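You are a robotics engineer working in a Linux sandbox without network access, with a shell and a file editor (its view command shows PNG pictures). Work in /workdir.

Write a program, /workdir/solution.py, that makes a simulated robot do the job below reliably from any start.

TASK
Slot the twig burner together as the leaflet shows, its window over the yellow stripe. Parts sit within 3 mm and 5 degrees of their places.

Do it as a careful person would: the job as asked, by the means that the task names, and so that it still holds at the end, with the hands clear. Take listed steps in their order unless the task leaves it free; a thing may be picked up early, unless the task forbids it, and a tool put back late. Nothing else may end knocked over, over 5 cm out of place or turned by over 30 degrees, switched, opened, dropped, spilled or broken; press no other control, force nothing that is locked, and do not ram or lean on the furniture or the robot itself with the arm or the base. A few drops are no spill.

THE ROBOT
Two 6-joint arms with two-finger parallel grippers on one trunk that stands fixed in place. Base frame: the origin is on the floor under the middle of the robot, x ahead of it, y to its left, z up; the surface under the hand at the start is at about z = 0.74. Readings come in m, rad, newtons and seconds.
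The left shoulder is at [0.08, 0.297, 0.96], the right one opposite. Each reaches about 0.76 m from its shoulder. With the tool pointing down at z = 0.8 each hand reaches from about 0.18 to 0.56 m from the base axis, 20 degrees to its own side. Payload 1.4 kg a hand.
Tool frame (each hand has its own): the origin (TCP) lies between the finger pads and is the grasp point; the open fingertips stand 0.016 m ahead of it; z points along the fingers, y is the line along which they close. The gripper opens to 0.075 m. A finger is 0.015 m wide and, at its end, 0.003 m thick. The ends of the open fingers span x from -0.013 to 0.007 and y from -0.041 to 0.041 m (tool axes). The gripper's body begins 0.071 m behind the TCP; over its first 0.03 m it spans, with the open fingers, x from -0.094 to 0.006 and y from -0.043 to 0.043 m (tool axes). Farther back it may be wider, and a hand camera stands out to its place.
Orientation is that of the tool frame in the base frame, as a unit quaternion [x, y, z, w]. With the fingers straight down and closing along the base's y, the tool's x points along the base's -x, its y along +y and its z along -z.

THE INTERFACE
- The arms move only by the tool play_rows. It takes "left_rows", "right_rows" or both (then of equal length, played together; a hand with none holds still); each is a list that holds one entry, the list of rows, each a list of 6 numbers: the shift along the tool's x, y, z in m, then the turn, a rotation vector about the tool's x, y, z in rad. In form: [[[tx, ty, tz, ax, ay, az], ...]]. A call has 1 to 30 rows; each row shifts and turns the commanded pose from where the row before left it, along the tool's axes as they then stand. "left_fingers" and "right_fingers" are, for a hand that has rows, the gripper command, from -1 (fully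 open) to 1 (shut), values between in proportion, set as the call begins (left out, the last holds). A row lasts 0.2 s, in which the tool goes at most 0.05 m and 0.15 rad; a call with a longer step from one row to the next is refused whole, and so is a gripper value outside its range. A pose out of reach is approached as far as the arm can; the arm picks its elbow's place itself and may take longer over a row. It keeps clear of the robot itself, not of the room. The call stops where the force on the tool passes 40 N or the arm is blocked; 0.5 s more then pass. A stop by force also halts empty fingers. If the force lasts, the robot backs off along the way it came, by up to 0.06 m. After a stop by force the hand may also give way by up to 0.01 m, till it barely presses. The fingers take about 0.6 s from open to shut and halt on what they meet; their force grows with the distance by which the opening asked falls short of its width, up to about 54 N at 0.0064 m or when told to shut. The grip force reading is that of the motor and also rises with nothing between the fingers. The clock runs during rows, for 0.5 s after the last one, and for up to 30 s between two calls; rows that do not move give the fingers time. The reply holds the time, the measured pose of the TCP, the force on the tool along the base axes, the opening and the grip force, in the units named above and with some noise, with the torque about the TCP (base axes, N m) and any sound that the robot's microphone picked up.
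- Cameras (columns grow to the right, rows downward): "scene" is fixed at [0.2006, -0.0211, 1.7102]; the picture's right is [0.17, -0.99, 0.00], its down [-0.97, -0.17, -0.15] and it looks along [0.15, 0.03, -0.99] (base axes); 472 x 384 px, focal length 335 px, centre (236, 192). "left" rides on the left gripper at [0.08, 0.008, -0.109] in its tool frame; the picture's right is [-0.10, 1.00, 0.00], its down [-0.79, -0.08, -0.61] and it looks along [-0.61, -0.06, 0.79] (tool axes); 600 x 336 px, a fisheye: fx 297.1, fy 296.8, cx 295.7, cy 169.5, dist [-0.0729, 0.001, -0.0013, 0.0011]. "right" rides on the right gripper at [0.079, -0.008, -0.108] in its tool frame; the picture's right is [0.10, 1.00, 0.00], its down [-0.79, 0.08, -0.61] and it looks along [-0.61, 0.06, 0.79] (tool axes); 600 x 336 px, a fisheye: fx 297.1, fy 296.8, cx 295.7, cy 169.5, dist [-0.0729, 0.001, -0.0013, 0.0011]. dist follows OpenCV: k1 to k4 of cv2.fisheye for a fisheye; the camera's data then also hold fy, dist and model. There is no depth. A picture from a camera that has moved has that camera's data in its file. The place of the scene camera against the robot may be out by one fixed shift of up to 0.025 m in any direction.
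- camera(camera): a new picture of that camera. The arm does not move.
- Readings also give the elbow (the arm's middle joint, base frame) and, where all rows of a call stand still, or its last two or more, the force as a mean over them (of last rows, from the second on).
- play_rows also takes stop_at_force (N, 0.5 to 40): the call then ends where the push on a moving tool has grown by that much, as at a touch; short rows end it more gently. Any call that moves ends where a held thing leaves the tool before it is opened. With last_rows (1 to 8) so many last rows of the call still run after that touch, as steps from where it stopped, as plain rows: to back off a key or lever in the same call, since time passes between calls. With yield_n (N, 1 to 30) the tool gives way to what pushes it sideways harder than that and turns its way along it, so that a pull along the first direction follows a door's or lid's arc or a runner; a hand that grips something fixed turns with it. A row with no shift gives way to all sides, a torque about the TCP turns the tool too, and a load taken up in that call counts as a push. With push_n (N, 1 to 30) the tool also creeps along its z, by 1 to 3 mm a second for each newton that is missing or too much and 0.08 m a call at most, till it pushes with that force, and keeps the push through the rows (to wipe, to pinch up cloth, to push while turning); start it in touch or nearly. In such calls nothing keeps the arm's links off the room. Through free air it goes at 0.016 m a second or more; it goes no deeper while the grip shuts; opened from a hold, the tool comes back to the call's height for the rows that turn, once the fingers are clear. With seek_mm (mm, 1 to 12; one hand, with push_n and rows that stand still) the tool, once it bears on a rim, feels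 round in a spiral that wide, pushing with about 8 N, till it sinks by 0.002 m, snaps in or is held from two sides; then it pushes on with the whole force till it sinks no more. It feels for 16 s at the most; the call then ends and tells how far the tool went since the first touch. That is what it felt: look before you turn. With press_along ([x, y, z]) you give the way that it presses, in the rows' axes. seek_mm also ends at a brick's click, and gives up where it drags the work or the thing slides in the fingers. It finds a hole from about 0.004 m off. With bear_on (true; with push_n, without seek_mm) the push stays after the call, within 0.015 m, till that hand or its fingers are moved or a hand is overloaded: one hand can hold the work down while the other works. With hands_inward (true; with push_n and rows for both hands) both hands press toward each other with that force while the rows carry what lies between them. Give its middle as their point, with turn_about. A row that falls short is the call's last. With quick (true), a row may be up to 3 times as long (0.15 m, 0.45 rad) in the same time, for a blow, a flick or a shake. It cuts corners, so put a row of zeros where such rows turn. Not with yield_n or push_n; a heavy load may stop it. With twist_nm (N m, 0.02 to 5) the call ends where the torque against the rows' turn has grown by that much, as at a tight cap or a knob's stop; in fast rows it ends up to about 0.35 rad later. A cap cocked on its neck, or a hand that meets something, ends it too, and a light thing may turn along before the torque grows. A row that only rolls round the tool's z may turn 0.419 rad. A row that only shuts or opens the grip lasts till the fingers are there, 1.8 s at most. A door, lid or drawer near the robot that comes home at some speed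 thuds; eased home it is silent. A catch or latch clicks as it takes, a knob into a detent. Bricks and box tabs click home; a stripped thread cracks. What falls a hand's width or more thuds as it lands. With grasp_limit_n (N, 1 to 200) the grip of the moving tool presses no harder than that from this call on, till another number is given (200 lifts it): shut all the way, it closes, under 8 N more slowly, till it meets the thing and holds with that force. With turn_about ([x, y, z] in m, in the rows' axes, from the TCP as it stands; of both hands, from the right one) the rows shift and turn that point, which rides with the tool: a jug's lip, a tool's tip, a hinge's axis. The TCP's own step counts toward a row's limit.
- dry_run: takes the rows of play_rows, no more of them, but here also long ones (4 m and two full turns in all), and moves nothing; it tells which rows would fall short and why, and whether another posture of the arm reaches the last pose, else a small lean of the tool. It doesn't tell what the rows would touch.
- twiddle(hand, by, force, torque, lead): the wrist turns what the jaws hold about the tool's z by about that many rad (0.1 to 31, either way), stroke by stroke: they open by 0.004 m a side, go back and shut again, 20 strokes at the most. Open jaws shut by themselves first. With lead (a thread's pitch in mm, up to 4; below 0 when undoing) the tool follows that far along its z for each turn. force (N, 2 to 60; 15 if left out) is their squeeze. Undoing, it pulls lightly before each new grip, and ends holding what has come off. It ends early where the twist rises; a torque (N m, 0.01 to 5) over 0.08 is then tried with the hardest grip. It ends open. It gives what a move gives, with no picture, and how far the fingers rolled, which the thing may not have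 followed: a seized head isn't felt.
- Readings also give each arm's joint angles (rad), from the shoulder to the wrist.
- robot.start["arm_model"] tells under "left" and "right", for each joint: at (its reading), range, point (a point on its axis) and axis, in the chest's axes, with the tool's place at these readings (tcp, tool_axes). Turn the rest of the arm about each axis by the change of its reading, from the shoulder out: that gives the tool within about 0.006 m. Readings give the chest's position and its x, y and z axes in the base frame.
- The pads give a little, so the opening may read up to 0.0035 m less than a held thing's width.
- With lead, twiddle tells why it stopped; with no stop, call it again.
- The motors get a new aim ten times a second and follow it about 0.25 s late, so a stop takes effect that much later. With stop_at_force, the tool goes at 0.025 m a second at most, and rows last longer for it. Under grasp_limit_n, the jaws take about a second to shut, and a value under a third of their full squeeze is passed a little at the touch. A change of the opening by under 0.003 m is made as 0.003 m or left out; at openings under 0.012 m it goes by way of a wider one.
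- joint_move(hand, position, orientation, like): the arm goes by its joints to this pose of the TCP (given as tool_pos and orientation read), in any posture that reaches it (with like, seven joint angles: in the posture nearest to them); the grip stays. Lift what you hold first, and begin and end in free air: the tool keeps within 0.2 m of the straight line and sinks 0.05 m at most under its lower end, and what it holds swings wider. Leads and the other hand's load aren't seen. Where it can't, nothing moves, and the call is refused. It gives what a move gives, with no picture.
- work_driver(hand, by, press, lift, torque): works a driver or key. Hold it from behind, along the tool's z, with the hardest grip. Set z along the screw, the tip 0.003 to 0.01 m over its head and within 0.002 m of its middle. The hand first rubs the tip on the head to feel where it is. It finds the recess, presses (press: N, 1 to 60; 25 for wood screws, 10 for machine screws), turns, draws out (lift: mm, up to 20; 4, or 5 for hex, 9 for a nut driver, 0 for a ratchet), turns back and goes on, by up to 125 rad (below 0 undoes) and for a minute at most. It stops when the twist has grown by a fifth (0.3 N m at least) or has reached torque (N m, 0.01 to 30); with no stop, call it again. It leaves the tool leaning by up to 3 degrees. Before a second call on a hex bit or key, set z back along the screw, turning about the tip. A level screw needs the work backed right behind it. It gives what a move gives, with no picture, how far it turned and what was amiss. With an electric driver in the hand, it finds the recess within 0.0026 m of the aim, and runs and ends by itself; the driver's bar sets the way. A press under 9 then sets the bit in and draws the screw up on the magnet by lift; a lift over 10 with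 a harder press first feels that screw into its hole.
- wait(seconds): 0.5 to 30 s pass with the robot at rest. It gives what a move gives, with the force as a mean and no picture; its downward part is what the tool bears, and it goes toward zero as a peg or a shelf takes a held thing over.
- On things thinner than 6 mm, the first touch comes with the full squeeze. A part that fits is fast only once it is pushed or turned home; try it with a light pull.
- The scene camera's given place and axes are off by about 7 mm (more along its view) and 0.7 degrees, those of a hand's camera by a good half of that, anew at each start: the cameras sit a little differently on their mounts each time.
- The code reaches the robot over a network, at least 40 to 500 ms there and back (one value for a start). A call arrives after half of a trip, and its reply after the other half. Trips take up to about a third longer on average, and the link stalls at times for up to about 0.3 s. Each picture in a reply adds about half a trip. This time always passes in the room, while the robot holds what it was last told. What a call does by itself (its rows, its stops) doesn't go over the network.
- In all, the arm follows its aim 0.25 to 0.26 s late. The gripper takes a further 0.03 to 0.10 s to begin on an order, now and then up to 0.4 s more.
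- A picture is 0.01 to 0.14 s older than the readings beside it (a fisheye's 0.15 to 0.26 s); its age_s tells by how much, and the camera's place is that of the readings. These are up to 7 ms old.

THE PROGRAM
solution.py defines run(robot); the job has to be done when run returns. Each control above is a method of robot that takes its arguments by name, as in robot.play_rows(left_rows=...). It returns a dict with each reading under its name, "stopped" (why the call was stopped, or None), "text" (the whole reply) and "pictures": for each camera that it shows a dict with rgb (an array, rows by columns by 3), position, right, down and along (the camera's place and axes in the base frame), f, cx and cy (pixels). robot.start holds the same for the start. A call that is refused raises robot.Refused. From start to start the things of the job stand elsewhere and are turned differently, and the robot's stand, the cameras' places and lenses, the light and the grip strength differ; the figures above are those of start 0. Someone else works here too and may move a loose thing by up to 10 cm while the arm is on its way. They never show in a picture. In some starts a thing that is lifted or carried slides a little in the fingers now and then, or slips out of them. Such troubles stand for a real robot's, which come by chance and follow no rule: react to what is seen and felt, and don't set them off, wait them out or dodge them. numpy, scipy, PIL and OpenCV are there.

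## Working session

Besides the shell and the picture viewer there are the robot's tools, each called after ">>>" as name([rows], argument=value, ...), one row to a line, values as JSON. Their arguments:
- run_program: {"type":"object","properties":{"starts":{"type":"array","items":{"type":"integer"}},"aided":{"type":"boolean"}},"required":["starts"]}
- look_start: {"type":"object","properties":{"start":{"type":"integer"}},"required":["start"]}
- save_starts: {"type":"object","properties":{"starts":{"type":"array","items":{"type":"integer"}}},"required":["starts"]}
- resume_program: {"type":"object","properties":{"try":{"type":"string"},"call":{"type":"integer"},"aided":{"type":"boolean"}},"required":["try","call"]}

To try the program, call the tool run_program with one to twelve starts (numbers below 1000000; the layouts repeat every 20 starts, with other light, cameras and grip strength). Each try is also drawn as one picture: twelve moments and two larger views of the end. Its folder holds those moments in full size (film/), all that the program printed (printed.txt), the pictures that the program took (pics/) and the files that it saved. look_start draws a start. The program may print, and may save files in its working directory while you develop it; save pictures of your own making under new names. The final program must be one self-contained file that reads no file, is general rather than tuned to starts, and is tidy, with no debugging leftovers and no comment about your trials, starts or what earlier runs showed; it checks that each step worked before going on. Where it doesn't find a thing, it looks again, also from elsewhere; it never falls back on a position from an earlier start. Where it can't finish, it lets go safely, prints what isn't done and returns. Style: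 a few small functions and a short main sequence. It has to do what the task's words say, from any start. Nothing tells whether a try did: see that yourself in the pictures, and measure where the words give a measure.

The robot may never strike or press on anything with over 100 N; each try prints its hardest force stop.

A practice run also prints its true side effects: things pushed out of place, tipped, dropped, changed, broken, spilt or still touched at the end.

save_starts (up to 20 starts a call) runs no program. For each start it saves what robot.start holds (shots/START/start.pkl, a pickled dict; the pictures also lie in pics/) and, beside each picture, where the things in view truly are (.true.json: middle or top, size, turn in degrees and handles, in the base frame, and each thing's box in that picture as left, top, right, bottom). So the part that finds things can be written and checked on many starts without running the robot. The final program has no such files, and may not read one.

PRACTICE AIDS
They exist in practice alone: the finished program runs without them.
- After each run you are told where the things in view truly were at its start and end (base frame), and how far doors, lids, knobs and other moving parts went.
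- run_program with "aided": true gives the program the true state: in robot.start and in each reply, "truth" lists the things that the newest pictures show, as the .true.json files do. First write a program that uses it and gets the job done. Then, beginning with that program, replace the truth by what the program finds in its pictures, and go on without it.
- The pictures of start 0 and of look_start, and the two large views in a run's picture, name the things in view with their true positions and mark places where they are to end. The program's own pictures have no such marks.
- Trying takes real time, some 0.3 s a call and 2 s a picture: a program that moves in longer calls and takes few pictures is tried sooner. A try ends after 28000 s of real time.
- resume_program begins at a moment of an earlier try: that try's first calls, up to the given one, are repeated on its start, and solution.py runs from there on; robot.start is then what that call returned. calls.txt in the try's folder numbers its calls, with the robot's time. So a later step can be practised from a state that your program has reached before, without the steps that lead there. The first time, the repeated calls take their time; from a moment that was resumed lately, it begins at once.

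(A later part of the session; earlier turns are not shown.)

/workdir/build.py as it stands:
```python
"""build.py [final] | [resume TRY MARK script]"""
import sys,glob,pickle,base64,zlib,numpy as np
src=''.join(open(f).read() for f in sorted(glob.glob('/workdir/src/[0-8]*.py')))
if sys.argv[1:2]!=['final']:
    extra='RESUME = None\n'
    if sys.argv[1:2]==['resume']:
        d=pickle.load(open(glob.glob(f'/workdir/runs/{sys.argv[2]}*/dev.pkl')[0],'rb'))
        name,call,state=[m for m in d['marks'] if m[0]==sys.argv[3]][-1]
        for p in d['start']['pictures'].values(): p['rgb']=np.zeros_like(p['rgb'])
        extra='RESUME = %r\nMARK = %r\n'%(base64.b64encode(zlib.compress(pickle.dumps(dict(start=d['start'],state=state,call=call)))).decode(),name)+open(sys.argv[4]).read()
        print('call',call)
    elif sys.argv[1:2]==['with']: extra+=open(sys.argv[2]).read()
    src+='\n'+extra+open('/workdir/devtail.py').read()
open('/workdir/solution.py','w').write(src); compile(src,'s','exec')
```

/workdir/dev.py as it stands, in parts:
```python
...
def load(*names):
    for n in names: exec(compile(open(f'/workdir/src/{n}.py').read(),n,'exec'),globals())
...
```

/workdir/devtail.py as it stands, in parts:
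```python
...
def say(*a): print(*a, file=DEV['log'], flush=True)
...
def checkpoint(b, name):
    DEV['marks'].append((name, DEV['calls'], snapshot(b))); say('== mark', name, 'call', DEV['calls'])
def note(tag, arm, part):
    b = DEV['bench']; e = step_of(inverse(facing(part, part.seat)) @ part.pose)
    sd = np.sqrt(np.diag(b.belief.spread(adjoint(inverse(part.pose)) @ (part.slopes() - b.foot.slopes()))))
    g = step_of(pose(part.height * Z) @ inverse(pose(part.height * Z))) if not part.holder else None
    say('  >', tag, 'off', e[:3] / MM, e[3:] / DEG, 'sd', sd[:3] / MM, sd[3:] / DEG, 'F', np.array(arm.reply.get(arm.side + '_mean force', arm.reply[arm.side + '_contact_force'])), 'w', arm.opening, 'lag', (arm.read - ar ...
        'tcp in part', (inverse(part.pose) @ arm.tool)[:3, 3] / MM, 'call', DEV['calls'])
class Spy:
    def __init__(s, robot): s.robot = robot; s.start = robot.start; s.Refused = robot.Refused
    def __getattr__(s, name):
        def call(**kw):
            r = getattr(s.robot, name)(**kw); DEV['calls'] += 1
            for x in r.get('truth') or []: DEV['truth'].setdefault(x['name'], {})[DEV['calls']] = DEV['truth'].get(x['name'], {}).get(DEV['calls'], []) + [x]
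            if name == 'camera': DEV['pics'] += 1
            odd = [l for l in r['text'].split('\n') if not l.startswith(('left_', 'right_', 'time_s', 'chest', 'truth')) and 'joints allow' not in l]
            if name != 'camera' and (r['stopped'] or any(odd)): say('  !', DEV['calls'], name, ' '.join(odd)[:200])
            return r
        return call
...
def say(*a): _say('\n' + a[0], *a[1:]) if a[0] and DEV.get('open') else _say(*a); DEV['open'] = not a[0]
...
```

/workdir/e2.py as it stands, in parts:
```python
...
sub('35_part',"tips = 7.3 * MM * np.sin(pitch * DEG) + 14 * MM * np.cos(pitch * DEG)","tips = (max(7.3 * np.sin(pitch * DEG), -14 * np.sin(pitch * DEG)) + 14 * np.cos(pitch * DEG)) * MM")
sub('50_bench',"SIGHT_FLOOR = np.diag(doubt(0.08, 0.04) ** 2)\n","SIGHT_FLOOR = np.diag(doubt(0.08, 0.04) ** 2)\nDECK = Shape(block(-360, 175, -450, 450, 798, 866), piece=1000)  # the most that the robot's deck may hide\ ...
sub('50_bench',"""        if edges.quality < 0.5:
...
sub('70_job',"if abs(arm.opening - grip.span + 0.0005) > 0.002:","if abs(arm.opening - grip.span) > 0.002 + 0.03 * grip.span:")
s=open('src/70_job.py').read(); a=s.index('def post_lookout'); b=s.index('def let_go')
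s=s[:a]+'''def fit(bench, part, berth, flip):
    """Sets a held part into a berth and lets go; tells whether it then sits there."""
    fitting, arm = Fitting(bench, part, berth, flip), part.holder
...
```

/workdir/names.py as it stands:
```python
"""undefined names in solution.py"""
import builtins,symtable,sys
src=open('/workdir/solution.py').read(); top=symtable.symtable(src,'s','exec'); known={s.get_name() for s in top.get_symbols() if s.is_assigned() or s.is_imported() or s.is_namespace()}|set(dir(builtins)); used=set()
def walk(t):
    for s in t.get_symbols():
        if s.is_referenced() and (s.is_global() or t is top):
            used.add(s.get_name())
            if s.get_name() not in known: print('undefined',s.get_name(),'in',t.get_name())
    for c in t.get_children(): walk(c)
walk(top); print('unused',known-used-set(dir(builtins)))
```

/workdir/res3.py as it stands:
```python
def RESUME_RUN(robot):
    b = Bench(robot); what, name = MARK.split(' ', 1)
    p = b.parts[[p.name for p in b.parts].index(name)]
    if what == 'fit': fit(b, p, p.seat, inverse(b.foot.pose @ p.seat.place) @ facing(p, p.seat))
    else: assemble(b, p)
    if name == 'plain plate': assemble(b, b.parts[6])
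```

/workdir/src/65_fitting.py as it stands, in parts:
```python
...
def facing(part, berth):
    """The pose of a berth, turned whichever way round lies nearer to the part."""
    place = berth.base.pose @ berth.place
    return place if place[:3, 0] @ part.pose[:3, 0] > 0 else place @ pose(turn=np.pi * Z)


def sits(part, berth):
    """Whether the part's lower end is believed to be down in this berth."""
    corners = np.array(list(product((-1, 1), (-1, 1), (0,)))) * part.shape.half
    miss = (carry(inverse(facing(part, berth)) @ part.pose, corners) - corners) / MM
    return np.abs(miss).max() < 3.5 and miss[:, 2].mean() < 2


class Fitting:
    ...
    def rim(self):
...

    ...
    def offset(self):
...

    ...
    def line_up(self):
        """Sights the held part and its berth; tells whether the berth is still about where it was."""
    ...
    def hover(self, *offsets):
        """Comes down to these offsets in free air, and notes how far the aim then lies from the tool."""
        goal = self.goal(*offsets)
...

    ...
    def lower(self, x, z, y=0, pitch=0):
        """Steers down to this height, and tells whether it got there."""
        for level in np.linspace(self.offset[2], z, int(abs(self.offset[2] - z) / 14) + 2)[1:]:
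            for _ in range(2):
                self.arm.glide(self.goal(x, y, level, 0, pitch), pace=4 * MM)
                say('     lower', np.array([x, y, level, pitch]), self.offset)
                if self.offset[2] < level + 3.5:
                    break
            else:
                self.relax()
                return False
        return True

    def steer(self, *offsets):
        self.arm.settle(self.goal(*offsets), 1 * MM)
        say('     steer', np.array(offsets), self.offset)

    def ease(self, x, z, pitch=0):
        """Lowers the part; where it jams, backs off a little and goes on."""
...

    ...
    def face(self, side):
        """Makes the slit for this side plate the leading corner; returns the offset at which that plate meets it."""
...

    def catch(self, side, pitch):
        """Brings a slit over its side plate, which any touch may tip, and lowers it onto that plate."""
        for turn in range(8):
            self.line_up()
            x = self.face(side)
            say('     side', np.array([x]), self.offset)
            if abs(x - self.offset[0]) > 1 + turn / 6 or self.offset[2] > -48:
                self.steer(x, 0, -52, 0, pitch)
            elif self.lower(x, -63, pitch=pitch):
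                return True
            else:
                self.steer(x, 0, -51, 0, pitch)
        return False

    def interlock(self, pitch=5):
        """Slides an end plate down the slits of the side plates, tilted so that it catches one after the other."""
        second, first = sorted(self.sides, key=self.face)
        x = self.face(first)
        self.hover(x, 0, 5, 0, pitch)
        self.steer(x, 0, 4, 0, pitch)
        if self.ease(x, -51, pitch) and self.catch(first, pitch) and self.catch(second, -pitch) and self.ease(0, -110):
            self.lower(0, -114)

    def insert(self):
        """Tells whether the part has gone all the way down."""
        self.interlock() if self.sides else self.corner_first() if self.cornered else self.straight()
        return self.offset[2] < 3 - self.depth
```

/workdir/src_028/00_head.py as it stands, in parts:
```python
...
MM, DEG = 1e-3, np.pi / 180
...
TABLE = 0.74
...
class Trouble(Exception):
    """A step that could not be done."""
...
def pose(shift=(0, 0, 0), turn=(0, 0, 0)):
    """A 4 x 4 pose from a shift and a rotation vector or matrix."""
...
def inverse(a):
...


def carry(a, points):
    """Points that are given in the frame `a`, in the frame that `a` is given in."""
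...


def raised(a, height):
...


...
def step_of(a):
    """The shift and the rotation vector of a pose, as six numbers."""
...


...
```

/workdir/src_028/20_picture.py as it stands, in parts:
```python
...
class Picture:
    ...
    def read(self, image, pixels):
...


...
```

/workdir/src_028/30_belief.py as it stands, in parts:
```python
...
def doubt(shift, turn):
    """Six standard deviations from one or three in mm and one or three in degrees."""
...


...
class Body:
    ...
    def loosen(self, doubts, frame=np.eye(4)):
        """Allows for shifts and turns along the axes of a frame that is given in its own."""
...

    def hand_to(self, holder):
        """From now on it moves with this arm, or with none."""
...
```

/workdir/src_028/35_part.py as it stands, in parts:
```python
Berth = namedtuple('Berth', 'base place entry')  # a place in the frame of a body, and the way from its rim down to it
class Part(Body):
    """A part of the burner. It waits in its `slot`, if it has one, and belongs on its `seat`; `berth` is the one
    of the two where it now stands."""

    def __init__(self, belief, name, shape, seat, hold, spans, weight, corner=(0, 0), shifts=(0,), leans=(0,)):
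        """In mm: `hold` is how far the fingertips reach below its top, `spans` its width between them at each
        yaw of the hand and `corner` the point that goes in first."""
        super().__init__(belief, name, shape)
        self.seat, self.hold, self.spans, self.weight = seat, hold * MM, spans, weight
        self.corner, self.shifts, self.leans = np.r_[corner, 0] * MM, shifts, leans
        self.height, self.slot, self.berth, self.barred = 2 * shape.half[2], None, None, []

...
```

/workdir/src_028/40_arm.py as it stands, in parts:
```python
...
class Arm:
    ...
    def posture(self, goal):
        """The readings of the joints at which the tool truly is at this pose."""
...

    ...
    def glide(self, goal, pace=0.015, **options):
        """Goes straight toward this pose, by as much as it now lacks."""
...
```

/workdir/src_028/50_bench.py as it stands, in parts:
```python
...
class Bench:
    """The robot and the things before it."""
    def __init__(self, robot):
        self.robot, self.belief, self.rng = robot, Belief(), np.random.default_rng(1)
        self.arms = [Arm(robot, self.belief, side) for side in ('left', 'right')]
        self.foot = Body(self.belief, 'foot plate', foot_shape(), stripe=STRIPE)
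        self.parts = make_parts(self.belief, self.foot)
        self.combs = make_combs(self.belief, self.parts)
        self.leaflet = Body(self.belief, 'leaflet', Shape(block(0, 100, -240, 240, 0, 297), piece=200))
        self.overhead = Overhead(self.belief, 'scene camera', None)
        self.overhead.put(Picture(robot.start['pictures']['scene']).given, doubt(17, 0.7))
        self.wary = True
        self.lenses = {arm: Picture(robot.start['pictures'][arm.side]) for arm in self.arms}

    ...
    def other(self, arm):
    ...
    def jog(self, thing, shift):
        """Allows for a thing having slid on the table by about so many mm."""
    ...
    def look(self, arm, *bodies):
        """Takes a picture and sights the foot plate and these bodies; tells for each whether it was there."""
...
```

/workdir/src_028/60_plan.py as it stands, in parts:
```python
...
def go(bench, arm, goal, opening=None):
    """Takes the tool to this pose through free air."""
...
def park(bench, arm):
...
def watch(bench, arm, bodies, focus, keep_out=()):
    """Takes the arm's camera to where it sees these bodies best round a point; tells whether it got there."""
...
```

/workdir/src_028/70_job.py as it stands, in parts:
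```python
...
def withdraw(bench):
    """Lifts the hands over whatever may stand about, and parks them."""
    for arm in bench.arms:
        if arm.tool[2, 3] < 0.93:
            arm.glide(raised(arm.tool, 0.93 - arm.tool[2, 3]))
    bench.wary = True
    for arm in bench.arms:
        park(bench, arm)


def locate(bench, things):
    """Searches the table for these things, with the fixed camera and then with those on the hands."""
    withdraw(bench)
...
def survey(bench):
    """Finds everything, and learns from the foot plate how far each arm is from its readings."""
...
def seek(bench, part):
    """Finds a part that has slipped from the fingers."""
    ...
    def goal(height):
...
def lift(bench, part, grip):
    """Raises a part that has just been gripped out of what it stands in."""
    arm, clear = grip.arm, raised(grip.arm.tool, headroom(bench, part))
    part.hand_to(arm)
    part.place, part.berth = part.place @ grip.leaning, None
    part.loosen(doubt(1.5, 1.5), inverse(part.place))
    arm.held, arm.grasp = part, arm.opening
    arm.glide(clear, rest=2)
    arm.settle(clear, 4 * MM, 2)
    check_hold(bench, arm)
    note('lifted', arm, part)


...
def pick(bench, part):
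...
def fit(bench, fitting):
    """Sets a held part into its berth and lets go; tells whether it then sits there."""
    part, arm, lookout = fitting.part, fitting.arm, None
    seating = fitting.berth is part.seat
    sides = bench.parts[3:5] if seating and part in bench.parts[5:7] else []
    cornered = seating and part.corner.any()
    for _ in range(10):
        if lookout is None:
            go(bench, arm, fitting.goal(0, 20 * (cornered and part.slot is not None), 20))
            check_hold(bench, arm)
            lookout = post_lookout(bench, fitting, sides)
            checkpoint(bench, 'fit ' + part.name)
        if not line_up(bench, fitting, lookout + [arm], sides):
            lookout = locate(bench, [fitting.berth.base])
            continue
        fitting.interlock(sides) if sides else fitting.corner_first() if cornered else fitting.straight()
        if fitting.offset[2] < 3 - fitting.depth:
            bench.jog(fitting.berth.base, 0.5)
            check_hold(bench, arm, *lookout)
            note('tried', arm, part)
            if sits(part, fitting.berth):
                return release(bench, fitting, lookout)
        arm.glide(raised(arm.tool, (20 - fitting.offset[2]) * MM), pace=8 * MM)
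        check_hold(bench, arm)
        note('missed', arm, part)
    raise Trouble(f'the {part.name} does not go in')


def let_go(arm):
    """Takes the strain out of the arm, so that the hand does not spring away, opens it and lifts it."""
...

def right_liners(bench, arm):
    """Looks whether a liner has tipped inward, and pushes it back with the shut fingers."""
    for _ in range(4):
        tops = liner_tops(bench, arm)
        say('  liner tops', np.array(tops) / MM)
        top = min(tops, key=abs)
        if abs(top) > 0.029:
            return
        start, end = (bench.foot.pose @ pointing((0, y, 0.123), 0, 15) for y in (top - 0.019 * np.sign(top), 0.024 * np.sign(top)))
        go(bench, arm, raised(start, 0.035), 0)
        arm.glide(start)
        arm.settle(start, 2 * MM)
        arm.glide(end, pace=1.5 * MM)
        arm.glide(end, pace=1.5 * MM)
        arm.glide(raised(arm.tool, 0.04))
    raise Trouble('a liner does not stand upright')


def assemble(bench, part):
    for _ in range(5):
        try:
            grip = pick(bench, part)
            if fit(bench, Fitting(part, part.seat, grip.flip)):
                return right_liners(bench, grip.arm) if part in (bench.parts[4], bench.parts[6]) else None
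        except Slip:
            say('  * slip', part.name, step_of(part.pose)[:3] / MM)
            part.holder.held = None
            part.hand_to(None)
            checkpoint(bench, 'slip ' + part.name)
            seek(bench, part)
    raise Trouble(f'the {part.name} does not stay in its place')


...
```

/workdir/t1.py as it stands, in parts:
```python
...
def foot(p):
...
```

```bash
cd /workdir && cat > ed.py <<'E'
import os
def sub(p,*pairs):
    if not os.path.exists(p): p=f'/workdir/src/{p}.py'
    s=open(p).read()
    for a,b in zip(pairs[::2],pairs[1::2]):
        assert a in s,(p,a); s=s.replace(a,b)
    open(p,'w').write(s)
E
PYTHONPATH=. python3 e2.py; python3 build.py resume 028_start65 'fit plain plate' res3.py; python3 names.py
```

```text
call 271
unused set()
```

>>> resume_program(try="028_start65", call=271)

```text
start 65: the program ran to its end; ended at 657 s after 188 calls; force stops 0; side effects: none; picture: runs/029_start65/film.png
truly, at the start (base frame, m): side plate middle [0.487, 0.31, 0.808], turned 5.0 degrees; side plate middle [0.49, 0.274, 0.808], turned 5.0 degrees; plain plate middle [0.493, 0.238, 0.801], turned 5.0 degrees; window plate middle [0.496, 0.202, 0.801], turned 5.0 degrees; fire grate middle [0.277, 0.113, 0.752], turned 158.0 degrees; firebrick liner middle [0.52, -0.057, 0.803], turned -104.0 degrees; firebrick liner middle [0.508, -0.107, 0.803], turned -104.0 degrees; flue top middle [0.308, -0.103, 0.75], turned -5.0 degrees; lower pot bar middle [0.35, 0.268, 0.762], turned 0.0 degrees; upper pot bar middle [0.35, 0.228, 0.762], turned 0.0 degrees; bar comb middle [0.35, 0.248, 0.749], turned -90.0 degrees; plate comb middle [0.491, 0.256, 0.756], turned -85.0 degrees; burner foot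 plate middle [0.425, 0.075, 0.746], turned -90.0 degrees; liner comb middle [0.514, -0.082, 0.752], turned -104.0 degrees; leaflet middle [0.695, 0.075, 0.873], turned -87.0 degrees
truly, at the end (base frame, m): side plate middle [0.426, 0.027, 0.807], turned 1.0 degrees; side plate middle [0.425, 0.123, 0.807], turned 1.0 degrees; plain plate middle [0.473, 0.075, 0.807], turned -90.0 degrees; window plate middle [0.377, 0.074, 0.807], turned -89.0 degrees; fire grate middle [0.425, 0.075, 0.756], turned -90.0 degrees; firebrick liner middle [0.424, 0.111, 0.801], turned -90.0 degrees; firebrick liner middle [0.425, 0.039, 0.801], turned -90.0 degrees; flue top middle [0.308, -0.103, 0.75], turned -5.0 degrees; lower pot bar middle [0.35, 0.268, 0.762], turned 0.0 degrees; upper pot bar middle [0.35, 0.228, 0.762], turned 0.0 degrees; burner foot plate middle [0.425, 0.075, 0.746], turned -90.0 degrees; liner comb middle [0.513, -0.083, 0.752], turned -105.0 degrees; plate comb middle [0.491, 0.256, 0.756], turned -85.0 degrees; bar comb middle [0.35, 0.248, 0.749], turned -90.0 degrees; leaflet middle [0.695, 0.075, 0.873], turned -87.0 degrees; blanket middle [0.469, -0.427, 0.763], its own corners [[0.333, -0.424, 0.741], [0.439, -0.472, 0.741], [0.538, -0.38, 0.745], [0.496, -0.512, 0.741]], 21% lying open
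calls 459 pics 40 cpu 5
```

```bash
cd /workdir && sed -i "s/(l.split()\[0\]\[0\] if l.split()\[0\]\[0\].isalpha() else '')/('V%.1f:'%float(v[0]) if 'side' in l else l.split()[0][0] if l.split()[0][0].isalpha() else '')/; s/on=sys.argv\[2\] in l and 'fit' in l/on=sys.argv[2] in l and ('fit' in l)/" fa; ./fa 029 "plate" 5; ./lg 029 | grep '>'
```

```text
65 p s1,-1,3 l0,1,-8 l0,1,-30 l0,1,-38 l0,2,-47 l0,1,-53 V0.3:0,1,-54 l0,1,-60 V-0.2:-1,0,-52 l0,0,-60 l1,0,-75 l1,-1,-82 l2,-1,-99 l1,0,-108 l1,0,-110 l2,-1,-111 L
65 w s0,0,4 l0,0,-9 l-1,-1,-18 l0,-1,-20 s1,0,-12 l-1,-1,-19 l-1,-1,-24 l-3,-1,-27 l-3,-1,-29 s0,0,-21 l0,0,-26 l0,-1,-27 s0,0,-18 M
65 w s-1,0,4 l-1,-1,-6 l-1,-1,-11 l-1,-2,-18 l-1,-1,-20 s-1,1,-11 l-1,0,-20 l-1,0,-24 l-2,0,-28 l-2,0,-29 s-1,0,-25 l-2,0,-27 l-3,0,-30 s0,0,-24 M
65 w s0,0,3 l0,-2,-8 l1,-2,-18 l-1,-2,-22 l0,-4,-40 l-1,-3,-53 V2.4:0,-3,-52 s4,1,-54 V1.2:5,0,-54 s1,1,-50 V0.3:2,1,-50 s0,1,-51 V0.2:0,0,-51 l-1,0,-63 V-0.0:0,-1,-54 l1,0,-62 l2,0,-76 l1,0,-84 l1,0,-98 l1,-1,-109 l1,-1,-110 l2,0,-110 L
 > tried off [1.3 -0.1 -0.8] [-0.5 -0.3 -0.2] F [-0.9 0.5 1.3] w 0.0027 lag [-9.6 4.8 -2.1] tcp in part [-2.5 0.2 109.7] call 303
 > left off [1.1 -0.1 -0.9] [-0.3 -0.4 -0.3] F [-0.4 0.3 -0.1] w 0.0158 lag [-1.8 0.3 -5. ] tcp in part [-4.3 -3.7 152. ] call 308
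 > gripped off [127.1 -118.1 -6. ] [0. -0.1 -85.3] F [1.8 -0.7 0. ] w 0.0027 lag [0.4 1.3 -1.3] tcp in part [-1.5 -0.1 109.8] call 327
 > lifted off [127.5 -117.2 37.8] [-0.1 -0.2 -85.4] F [-0.5 -0.6 -2.8] w 0.0027 lag [-3.3 1.1 -11.7] tcp in part [-1.6 0.1 109.9] call 330
 > missed off [-0.4 -0. 132.1] [0.2 0.1 0.3] F [-0.6 0.7 -3.5] w 0.0027 lag [-0.1 2.9 -7.1] tcp in part [-1.6 -0. 109.8] call 368
 > missed off [1.2 -0.5 131.7] [0.3 0.2 0.4] F [-0.1 -0.4 -2.7] w 0.0027 lag [-0.1 2.9 -7.7] tcp in part [-1.6 -0. 109.9] call 404
 > tried off [1.4 -0.9 1.5] [-0.8 0.8 0.8] F [-0.4 2.3 -2.7] w 0.0027 lag [-7.8 9.5 -9. ] tcp in part [-1.4 0.1 109.5] call 451
 > left off [0.9 -0.8 0.5] [-0.7 0.5 0.6] F [-0.1 -0.3 -1.1] w 0.0158 lag [-0. 1.1 -5.3] tcp in part [-3.4 -2.8 152.2] call 456
```

```bash
cd /workdir && cat > e3.py <<'E'
from ed import sub
sub('65_fitting',"say('     lower', np.array([x, y, level, pitch]), self.offset)","say('     lower', detail(self), np.array([x, y, level, pitch]), self.offset)",
"say('     steer', np.array(offsets), self.offset)","say('     steer', detail(self), np.array(offsets), self.offset)")
sub('/workdir/devtail.py',"class Spy:","""def detail(f):
    R = f.rim[:3, :3]; now = step_of(inverse(f.rim) @ f.part.pose @ f.corner); a = f.arm
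    top = (inverse(f.rim) @ a.tool)[:3, 3] / MM
    lag = step_of(inverse(f.rim) @ a.aim @ inverse(a.read) @ f.rim)
    return 'rot (%.1f %.1f %.1f)' % tuple(now[3:] / DEG) + ' lag (%.0f %.0f %.0f / %.1f %.1f %.1f)' % tuple(np.r_[lag[:3] / MM, lag[3:] / DEG]) + ' F (%.1f %.1f %.1f)' % tuple(R.T @ a.reply.get(a.side + '_mean force', a.reply[a.side + '_contact_force'])) + ' sg %d %d' % tuple(f.signs[:2])
class Spy:""")
E
PYTHONPATH=. python3 e3.py; python3 - <<'E'
import pickle
d=pickle.load(open('/workdir/runs/029_start65/dev.pkl','rb')); print([(m[0],m[1]) for m in d['marks']])
E
python3 build.py resume 029_start65 'fit window plate' res3.py
```

```text
[('fit plain plate', 274), ('fit window plate', 333)]
call 333
```

>>> resume_program(try="029_start65", call=333)

```text
start 65: the program ran to its end; ended at 551 s after 37 calls; force stops 0; side effects: none; picture: runs/030_start65/film.png
truly, at the start (base frame, m): side plate middle [0.487, 0.31, 0.808], turned 5.0 degrees; side plate middle [0.49, 0.274, 0.808], turned 5.0 degrees; plain plate middle [0.493, 0.238, 0.801], turned 5.0 degrees; window plate middle [0.496, 0.202, 0.801], turned 5.0 degrees; fire grate middle [0.277, 0.113, 0.752], turned 158.0 degrees; firebrick liner middle [0.52, -0.057, 0.803], turned -104.0 degrees; firebrick liner middle [0.508, -0.107, 0.803], turned -104.0 degrees; flue top middle [0.308, -0.103, 0.75], turned -5.0 degrees; lower pot bar middle [0.35, 0.268, 0.762], turned 0.0 degrees; upper pot bar middle [0.35, 0.228, 0.762], turned 0.0 degrees; bar comb middle [0.35, 0.248, 0.749], turned -90.0 degrees; plate comb middle [0.491, 0.256, 0.756], turned -85.0 degrees; burner foot plate middle [0.425, 0.075, 0.746], turned -90.0 degrees; liner comb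 middle [0.514, -0.082, 0.752], turned -104.0 degrees; leaflet middle [0.695, 0.075, 0.873], turned -87.0 degrees
truly, at the end (base frame, m): side plate middle [0.426, 0.027, 0.807], turned 0.0 degrees; side plate middle [0.426, 0.123, 0.807], turned 0.0 degrees; plain plate middle [0.473, 0.075, 0.807], turned -90.0 degrees; window plate middle [0.377, 0.075, 0.807], turned -90.0 degrees; fire grate middle [0.425, 0.075, 0.756], turned -90.0 degrees; firebrick liner middle [0.424, 0.111, 0.801], turned -90.0 degrees; firebrick liner middle [0.424, 0.039, 0.801], turned -90.0 degrees; flue top middle [0.308, -0.103, 0.75], turned -5.0 degrees; lower pot bar middle [0.35, 0.268, 0.762], turned 0.0 degrees; upper pot bar middle [0.35, 0.228, 0.762], turned 0.0 degrees; burner foot plate middle [0.425, 0.075, 0.746], turned -90.0 degrees; bar comb middle [0.35, 0.248, 0.749], turned -90.0 degrees; plate comb middle [0.491, 0.256, 0.756], turned -85.0 degrees; liner comb middle [0.513, -0.083, 0.752], turned -105.0 degrees; blanket middle [0.469, -0.427, 0.763], its own corners [[0.333, -0.424, 0.741], [0.439, -0.472, 0.741], [0.538, -0.38, 0.745], [0.496, -0.512, 0.741]], 21% lying open; leaflet middle [0.695, 0.075, 0.873], turned -87.0 degrees
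calls 370 pics 11 cpu 2
```

```bash
cd /workdir && ./lg 030 170 | head -50
```

```text
== mark fit window plate call 336
 steer rot (0.0 4.9 -0.0) lag (2 4 10 / 1.4 -0.7 -0.0) F (0.5 1.1 -2.2) sg 1 -1 [0.1 0. 4. 0. 5. ] [1. 0.3 3.8]
 lower rot (0.1 4.8 -0.0) lag (1 4 9 / 1.3 -0.5 0.0) F (0.9 0.5 -2.2) sg 1 -1 [0.1 0. -9.9 5. ] [1.4 -0.3 -8.6]
 lower rot (0.2 5.1 -0.1) lag (1 4 7 / 1.1 -0.6 0.2) F (0.2 1.3 -1.9) sg 1 -1 [0.1 0. -23.6 5. ] [0.7 -1.1 -21.3]
 lower rot (0.2 5.1 -0.2) lag (2 5 6 / 1.1 -0.7 0.2) F (-0.2 -0.2 -1.8) sg 1 -1 [0.1 0. -37.3 5. ] [0.2 -1. -36.8]
 lower rot (0.2 5.0 0.0) lag (3 5 4 / 1.1 -0.8 -0.0) F (-0.5 0.2 -3.1) sg 1 -1 [0.1 0. -51. 5. ] [0.4 -1.4 -48.4]
 side [-0.3] [-0.1 -1.2 -48.9]
 lower rot (0.3 5.0 -0.2) lag (2 5 3 / 1.1 -0.9 0.2) F (0.8 -0.2 -2.2) sg 1 -1 [-0.3 0. -56. 5. ] [1. -1.1 -55.3]
 lower rot (0.2 5.0 -0.1) lag (3 5 5 / 1.1 -0.9 0.1) F (-0.0 -1.1 -3.0) sg 1 -1 [-0.3 0. -63. 5. ] [-0.7 -1.1 -64.5]
 side [0.3] [0.5 -0.9 -56.2]
 lower rot (0.3 5.0 -0.1) lag (4 5 1 / 1.1 -0.9 0.1) F (0.5 -0.5 -1.0) sg -1 -1 [0.3 0. -63. -5. ] [0.1 -1. -60.1]
 lower rot (-0.4 0.4 0.1) lag (4 5 7 / 1.6 -1.5 -0.0) F (-0.4 0.3 -2.8) sg -1 -1 [0. 0. -72.6 0. ] [0.2 -0.1 -80.3]
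 lower rot (-0.1 0.0 0.0) lag (4 5 6 / 1.3 -1.5 -0.0) F (0.7 0.5 -2.1) sg -1 -1 [0. 0. -85. 0.] [-0.6 -0.3 -84.3]
 lower rot (-0.3 -0.2 -0.2) lag (4 5 2 / 1.5 -1.3 0.2) F (-0.9 -0.5 -2.0) sg -1 -1 [0. 0. -97.5 0. ] [-0.8 -0.6 -93.5]
 lower rot (-0.1 -0.2 -0.1) lag (4 6 2 / 1.3 -1.2 0.2) F (1.1 -1.0 -2.4) sg -1 -1 [0. 0. -97.5 0. ] [-0.6 -0.7 -97.4]
 lower rot (-0.4 -0.2 -0.1) lag (5 6 2 / 1.6 -0.9 0.1) F (0.3 -1.7 -0.3) sg -1 -1 [0. 0. -110. 0.] [-0.1 -0.2 -110. ]
 lower rot (-0.4 -0.2 -0.1) lag (4 7 -2 / 1.6 -0.8 0.4) F (-0.8 -2.1 0.9) sg -1 -1 [0. 0. -114. 0.] [-0.6 -0.1 -110.2]
 lower rot (-0.4 -0.2 -0.2) lag (5 7 -5 / 1.6 -0.6 0.2) F (1.2 -1.0 3.2) sg -1 -1 [0. 0. -114. 0.] [-0.3 -0.2 -110.5]
 > tried off [-0.8 1.1 0.2] [-0.2 0.1 -0. ] F [-1. -1.2 3.2] w 0.0027 lag [-6.9 5.4 3.9] tcp in part [-1.2 0.1 109.5] call 364
 > left off [-0.6 0.9 0.5] [0.2 0. -0.1] F [-0.2 -0.4 -1.9] w 0.0158 lag [-0.7 1.5 -3.2] tcp in part [-4.9 -1.6 152.8] call 369
```

```bash
cd /workdir && cat > e3.py <<'E'
from ed import sub
s=open('src/65_fitting.py').read(); a=s.index('    def catch'); b=s.index('    def insert')
s=s[:a]+'''    def catch(self, side, pitch):
        """Brings a slit over its side plate, which any touch may tip, and lowers it onto that plate."""
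        x = self.face(side)
        for turn in range(8):
            if abs(x - self.offset[0]) > 1 or not -54 < self.offset[2] < -47:
                self.steer(x, 0, -51, 0, pitch)
            self.line_up()
            x = self.face(side)
            say('     side', np.array([x]), self.offset)
            if abs(x - self.offset[0]) < 1.2 + turn / 6 and self.lower(x, -63, pitch=pitch):
                return True
        return False

    def interlock(self, pitch=5):
        """Slides an end plate down the slits of the side plates: a little to one side, so that their mouths guide
        its lower edge, and tilted, so that its own slits catch one plate after the other."""
        second, first = sorted(self.sides, key=self.face)
        x = max(self.face(first), 5)
        self.hover(x, 0, 5, 0, pitch)
        self.steer(x, 0, 4, 0, pitch)
        if self.ease(x, -49, pitch) and self.catch(first, pitch) and self.catch(second, -pitch) and self.ease(0, -110):
            self.lower(0, -114)

'''+s[b:]
open('src/65_fitting.py','w').write(s)
E
PYTHONPATH=. python3 e3.py; python3 build.py resume 028_start63 'fit window plate' res3.py
```

```text
call 350
```

>>> resume_program(try="028_start63", call=350)

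```text
start 63: the program ran to its end; ended at 512 s after 42 calls; force stops 0; side effects: none; picture: runs/031_start63/film.png
truly, at the start (base frame, m): side plate middle [0.521, 0.197, 0.808], turned 0.0 degrees; side plate middle [0.521, 0.161, 0.808], turned 0.0 degrees; plain plate middle [0.521, 0.125, 0.801], turned 0.0 degrees; window plate middle [0.521, 0.089, 0.801], turned 0.0 degrees; fire grate middle [0.336, -0.241, 0.752], turned 147.0 degrees; firebrick liner middle [0.602, -0.165, 0.803], turned -94.0 degrees; firebrick liner middle [0.598, -0.217, 0.803], turned -94.0 degrees; flue top middle [0.466, -0.236, 0.75], turned -94.0 degrees; lower pot bar middle [0.338, 0.102, 0.762], turned -13.0 degrees; upper pot bar middle [0.329, 0.063, 0.762], turned -13.0 degrees; burner foot plate middle [0.475, -0.025, 0.746], turned -90.0 degrees; bar comb middle [0.333, 0.082, 0.749], turned -103.0 degrees; liner comb middle [0.6, -0.191, 0.752], turned -94.0 degrees; plate comb middle [0.521, 0.143, 0.756], turned -90.0 degrees
truly, at the end (base frame, m): side plate middle [0.475, -0.073, 0.807], turned 1.0 degrees; side plate middle [0.476, 0.023, 0.807], turned 1.0 degrees; plain plate middle [0.523, -0.024, 0.807], turned 90.0 degrees; window plate middle [0.427, -0.026, 0.807], turned -90.0 degrees; fire grate middle [0.476, -0.024, 0.756], turned 90.0 degrees; firebrick liner middle [0.475, 0.011, 0.801], turned -90.0 degrees; firebrick liner middle [0.475, -0.061, 0.801], turned -90.0 degrees; flue top middle [0.466, -0.236, 0.75], turned -94.0 degrees; lower pot bar middle [0.338, 0.102, 0.762], turned -13.0 degrees; upper pot bar middle [0.329, 0.063, 0.762], turned -13.0 degrees; burner foot plate middle [0.475, -0.025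, 0.746], turned -90.0 degrees; bar comb middle [0.333, 0.082, 0.749], turned -103.0 degrees; plate comb middle [0.519, 0.141, 0.756], turned -88.0 degrees; liner comb middle [0.6, -0.193, 0.752], turned -94.0 degrees; blanket middle [0.519, -0.527, 0.763], its own corners [[0.384, -0.524, 0.741], [0.489, -0.572, 0.741], [0.588, -0.48, 0.745], [0.546, -0.612, 0.741]], 21% lying open; leaflet middle [0.771, 0.009, 0.873], turned -89.0 degrees
calls 392 pics 11 cpu 2
```

```bash
cd /workdir && ./lg 031 170 | head -50;  python3 build.py resume 028_start72 'fit plain plate' res3.py
```

```text
== mark fit window plate call 353
 steer rot (-0.2 -4.8 0.3) lag (10 6 11 / 1.6 -2.1 -0.5) F (-0.8 -1.2 -3.5) sg -1 -1 [5 0 4 0 5] [6.1 0.2 3.7]
 lower rot (-0.3 -4.7 0.1) lag (11 7 10 / 2.0 -2.4 -0.5) F (0.7 0.7 -2.0) sg -1 -1 [5. 0. -9.5 5. ] [5.6 -0.1 -8.3]
 lower rot (-0.2 -4.8 0.2) lag (10 8 12 / 2.2 -2.5 -0.7) F (1.8 2.6 -1.2) sg -1 -1 [5. 0. -22.6 5. ] [5.1 -0.5 -24.6]
 lower rot (-0.1 -5.0 0.0) lag (11 8 15 / 2.0 -2.5 -0.6) F (0.5 0.1 -2.9) sg -1 -1 [5. 0. -35.8 5. ] [4.8 -1.2 -38.8]
 lower rot (-0.0 -5.1 0.1) lag (11 9 11 / 2.0 -2.4 -0.7) F (-0.1 -0.1 -2.4) sg -1 -1 [5. 0. -49. 5.] [4.6 -1.3 -44.8]
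 lower rot (-0.1 -5.1 0.0) lag (11 8 9 / 2.0 -2.3 -0.6) F (-0.3 -0.0 -1.4) sg -1 -1 [5. 0. -49. 5.] [4.2 -1.3 -46.9]
 steer rot (-0.1 -5.1 0.1) lag (10 9 16 / 2.5 -2.3 -0.7) F (0.4 0.5 -3.0) sg -1 -1 [0.8 0. -51. 0. 5. ] [-0.4 -0.7 -52.2]
 side [0.5] [-0.1 -0.2 -52.4]
 lower rot (-0.0 -5.1 0.0) lag (10 10 12 / 2.4 -2.1 -0.6) F (0.7 -0.2 -1.5) sg -1 -1 [0.5 0. -63. 5. ] [-0.2 -0.8 -59.3]
 lower rot (-0.0 -5.1 0.1) lag (9 11 10 / 2.4 -2.0 -0.6) F (0.6 -0.5 -2.2) sg -1 -1 [0.5 0. -63. 5. ] [-0.3 -0.8 -61.3]
 side [-0.2] [0.1 -0.6 -52.1]
 lower rot (-0.0 -5.2 0.0) lag (9 10 11 / 2.5 -1.8 -0.6) F (0.6 -0.3 -0.6) sg 1 -1 [-0.2 0. -63. -5. ] [0.1 -1. -60.5]
 lower rot (-0.5 -0.1 -0.2) lag (8 12 14 / 3.0 -1.7 -0.1) F (0.4 2.1 -2.3) sg 1 -1 [0. 0. -72.8 0. ] [-0.3 0.5 -76. ]
 lower rot (-0.6 -0.0 -0.2) lag (9 12 11 / 3.1 -1.7 -0.1) F (0.2 -0.7 -2.5) sg 1 -1 [0. 0. -85.2 0. ] [-0. -0.2 -82.4]
 lower rot (-0.8 0.1 -0.2) lag (9 13 12 / 3.3 -1.8 -0.1) F (0.7 -2.2 -1.9) sg 1 -1 [0. 0. -97.6 0. ] [-0. 0. -98.6]
 lower rot (-0.9 0.2 -0.1) lag (9 13 11 / 3.6 -1.9 -0.2) F (0.8 -1.6 -1.1) sg 1 -1 [0. 0. -110. 0.] [-0.3 0.1 -108.2]
 lower rot (-0.6 -0.0 0.0) lag (9 13 6 / 3.5 -1.9 -0.4) F (-2.4 -2.3 0.8) sg 1 -1 [0. 0. -114. 0.] [0. -0.8 -109.9]
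 lower rot (-0.8 0.0 0.0) lag (8 14 3 / 3.6 -1.9 -0.3) F (-0.6 -2.6 2.9) sg 1 -1 [0. 0. -114. 0.] [0.3 -0.4 -110.8]
 > tried off [0.5 0.4 0.1] [-0.7 -0.1 0.1] F [-2.6 0.6 2.9] w 0.0028 lag [-13.6 8.8 -1.8] tcp in part [-3. 0. 109.4] call 386
 > left off [0.7 -0.2 0.2] [-0.6 0. -0.1] F [-0.1 -0.8 -0.1] w 0.0156 lag [-0.3 1.7 -6.7] tcp in part [-5.4 -3. 150. ] call 391
call 275
```

```bash
cd /workdir && cat > e3.py <<'E'
from ed import sub
sub('35_part',"self.height, self.slot, self.berth, self.barred = 2 * shape.half[2], None, None, []","self.height, self.slot, self.home, self.berth, self.barred = 2 * shape.half[2], None, None, None, []",
 "belongs on its `seat`; `berth` is the one\n    of the two where it now stands.","belongs on its `seat`; `berth` is the one\n    of the two where it now stands, and `home` is where it can be put back.")
sub('70_job',"""    part.hand_to(arm)
""","""    part.home = part.slot or part.home or Berth(bench.foot, inverse(bench.foot.pose) @ part.pose, 6 * MM)
    part.hand_to(arm)
""","""def fit(bench, part, berth, flip):
    \"\"\"Sets a held part into a berth and lets go; tells whether it then sits there.\"\"\"""","""def fit(bench, part, berth, flip=np.eye(4)):
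    \"\"\"Sets a held part into a berth and lets go.\"\"\"""","for _ in range(10):\n        if not fitting.eyes","for _ in range(5):\n        if not fitting.eyes",
"""    raise Trouble(f'the {part.name} does not go in')""","""    part.barred.append(arm.posture(fitting.goal(0, 0, -fitting.depth)))
    raise Trouble(f'the {part.name} does not go in')""",
"""    if sits(part, fitting.berth):
        part.berth = fitting.berth
    park(bench, bench.other(arm))
    return part.berth is not None
""","""    if sits(part, fitting.berth) and fitting.berth in (part.seat, part.slot):
        part.berth = fitting.berth
    park(bench, bench.other(arm))
""")
s=open('src/70_job.py').read(); a=s.index('def assemble')
s=s[:a]+'''def inspect(bench):
    """Looks the burner over from two sides; a part that does not sit in its place is no longer counted as done."""
    placed, seen = [part for part in bench.parts if part.done], []
    bench.jog(bench.foot, 1)
    for part in placed:
        part.loosen(doubt(1.2, (2.5 if part in placed[1:5] else 0.7, 0.7, 0.5)))
    for arm in bench.arms:
        if watch(bench, arm, [bench.foot] + placed[-4:], carry(bench.foot.pose, 0.1 * Z)):
            seen.append(bench.look(arm, *placed[::-1]))
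        park(bench, arm)
    for part in placed:
        found = {look[part] for look in seen}
        note('inspected', arm, part)
        if False in found and True not in found or not sits(part, part.seat):
            part.berth = None


# ---------------------------------------------------------------- the job

def assemble(bench, part):
    """Takes a part to its place; if it slips from the fingers, finds it again."""
    try:
        fit(bench, part, part.seat, pick(bench, part).flip)
    except Slip:
        say('  * slip', part.name, step_of(part.pose)[:3] / MM)
        part.holder.held = None
        part.hand_to(None)
        checkpoint(bench, 'slip ' + part.name)
        seek(bench, part)


def free_hands(bench):
    """Puts back what is held and parks the hands."""
    for arm in bench.arms:
        with suppress(Trouble, Slip, bench.robot.Refused):
            if arm.held:
                fit(bench, arm.held, arm.held.home)
        with suppress(Slip, bench.robot.Refused):
            if arm.held:
                arm.glide(raised(arm.tool, TABLE - arm.held.pose[2, 3]), stop_at_force=10)
        if arm.held:
            let_go(arm)
    with suppress(Trouble, bench.robot.Refused):
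        withdraw(bench)
    bench.wary = False


def build(bench):
    """Goes on with the first part that is not in its place, and ends with a look at the whole."""
    for _ in range(2 * len(bench.parts)):
        done = [part.done for part in bench.parts]
        if done != sorted(done, reverse=True) and any(done[max(done.index(False), 4) + 1:]):
            raise Trouble(f'the {bench.parts[done.index(False)].name} has left its place under other parts')
        part = bench.parts[done.index(False)]
        if part in (bench.parts[5], bench.parts[7]):
            right_liners(bench)
        checkpoint(bench, 'pick ' + part.name)
        assemble(bench, part)
        if bench.parts[-1].done:
            inspect(bench)
        if all(part.done for part in bench.parts):
            return


def run(robot):
    bench = Bench(robot)
    for _ in range(4):
        try:
            inspect(bench) if bench.surveyed else survey(bench)
            build(bench)
            break
        except (Trouble, robot.Refused) as trouble:
            print(f'Setback: {trouble}.')
            say('  * setback', trouble)
        finally:
            free_hands(bench)
    for part in bench.parts:
        if not part.done:
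            print(f'Not done: the {part.name} is not in its place.')
'''
open('src/70_job.py','w').write(s)
sub('70_job','''def right_liners(bench, arm):
    """Looks whether a liner has tipped inward, and pushes it back with the shut fingers."""
''','''def right_liners(bench):
    """Looks whether a liner has tipped inward, and pushes it back with the shut fingers."""
    arm = min(bench.arms, key=lambda arm: np.linalg.norm(arm.tool[:3, 3] - bench.foot.pose[:3, 3]))
    park(bench, bench.other(arm))
''',"""        park(bench, arm)
    bench.wary = False


def base_of""","""        park(bench, arm)
    bench.wary, bench.surveyed = False, True


def base_of""")
sub('50_bench',"self.wary = True\n","self.wary, self.surveyed = True, False\n")
E
PYTHONPATH=. python3 e3.py; python3 build.py; python3 names.py; cat > res.py <<'E'
def RESUME_RUN(robot):
    b = Bench(robot); what, name = MARK.split(' ', 1); b.surveyed = True
    p = b.parts[[p.name for p in b.parts].index(name)]
    try:
        if what == 'fit': p.home = p.slot; fit(b, p, p.seat, inverse(b.foot.pose @ p.seat.place) @ facing(p, p.seat))
        if what == 'slip': seek(b, p)
        build(b)
    finally: free_hands(b)
E
```

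```text
undefined RESUME_RUN in run
unused set()
```

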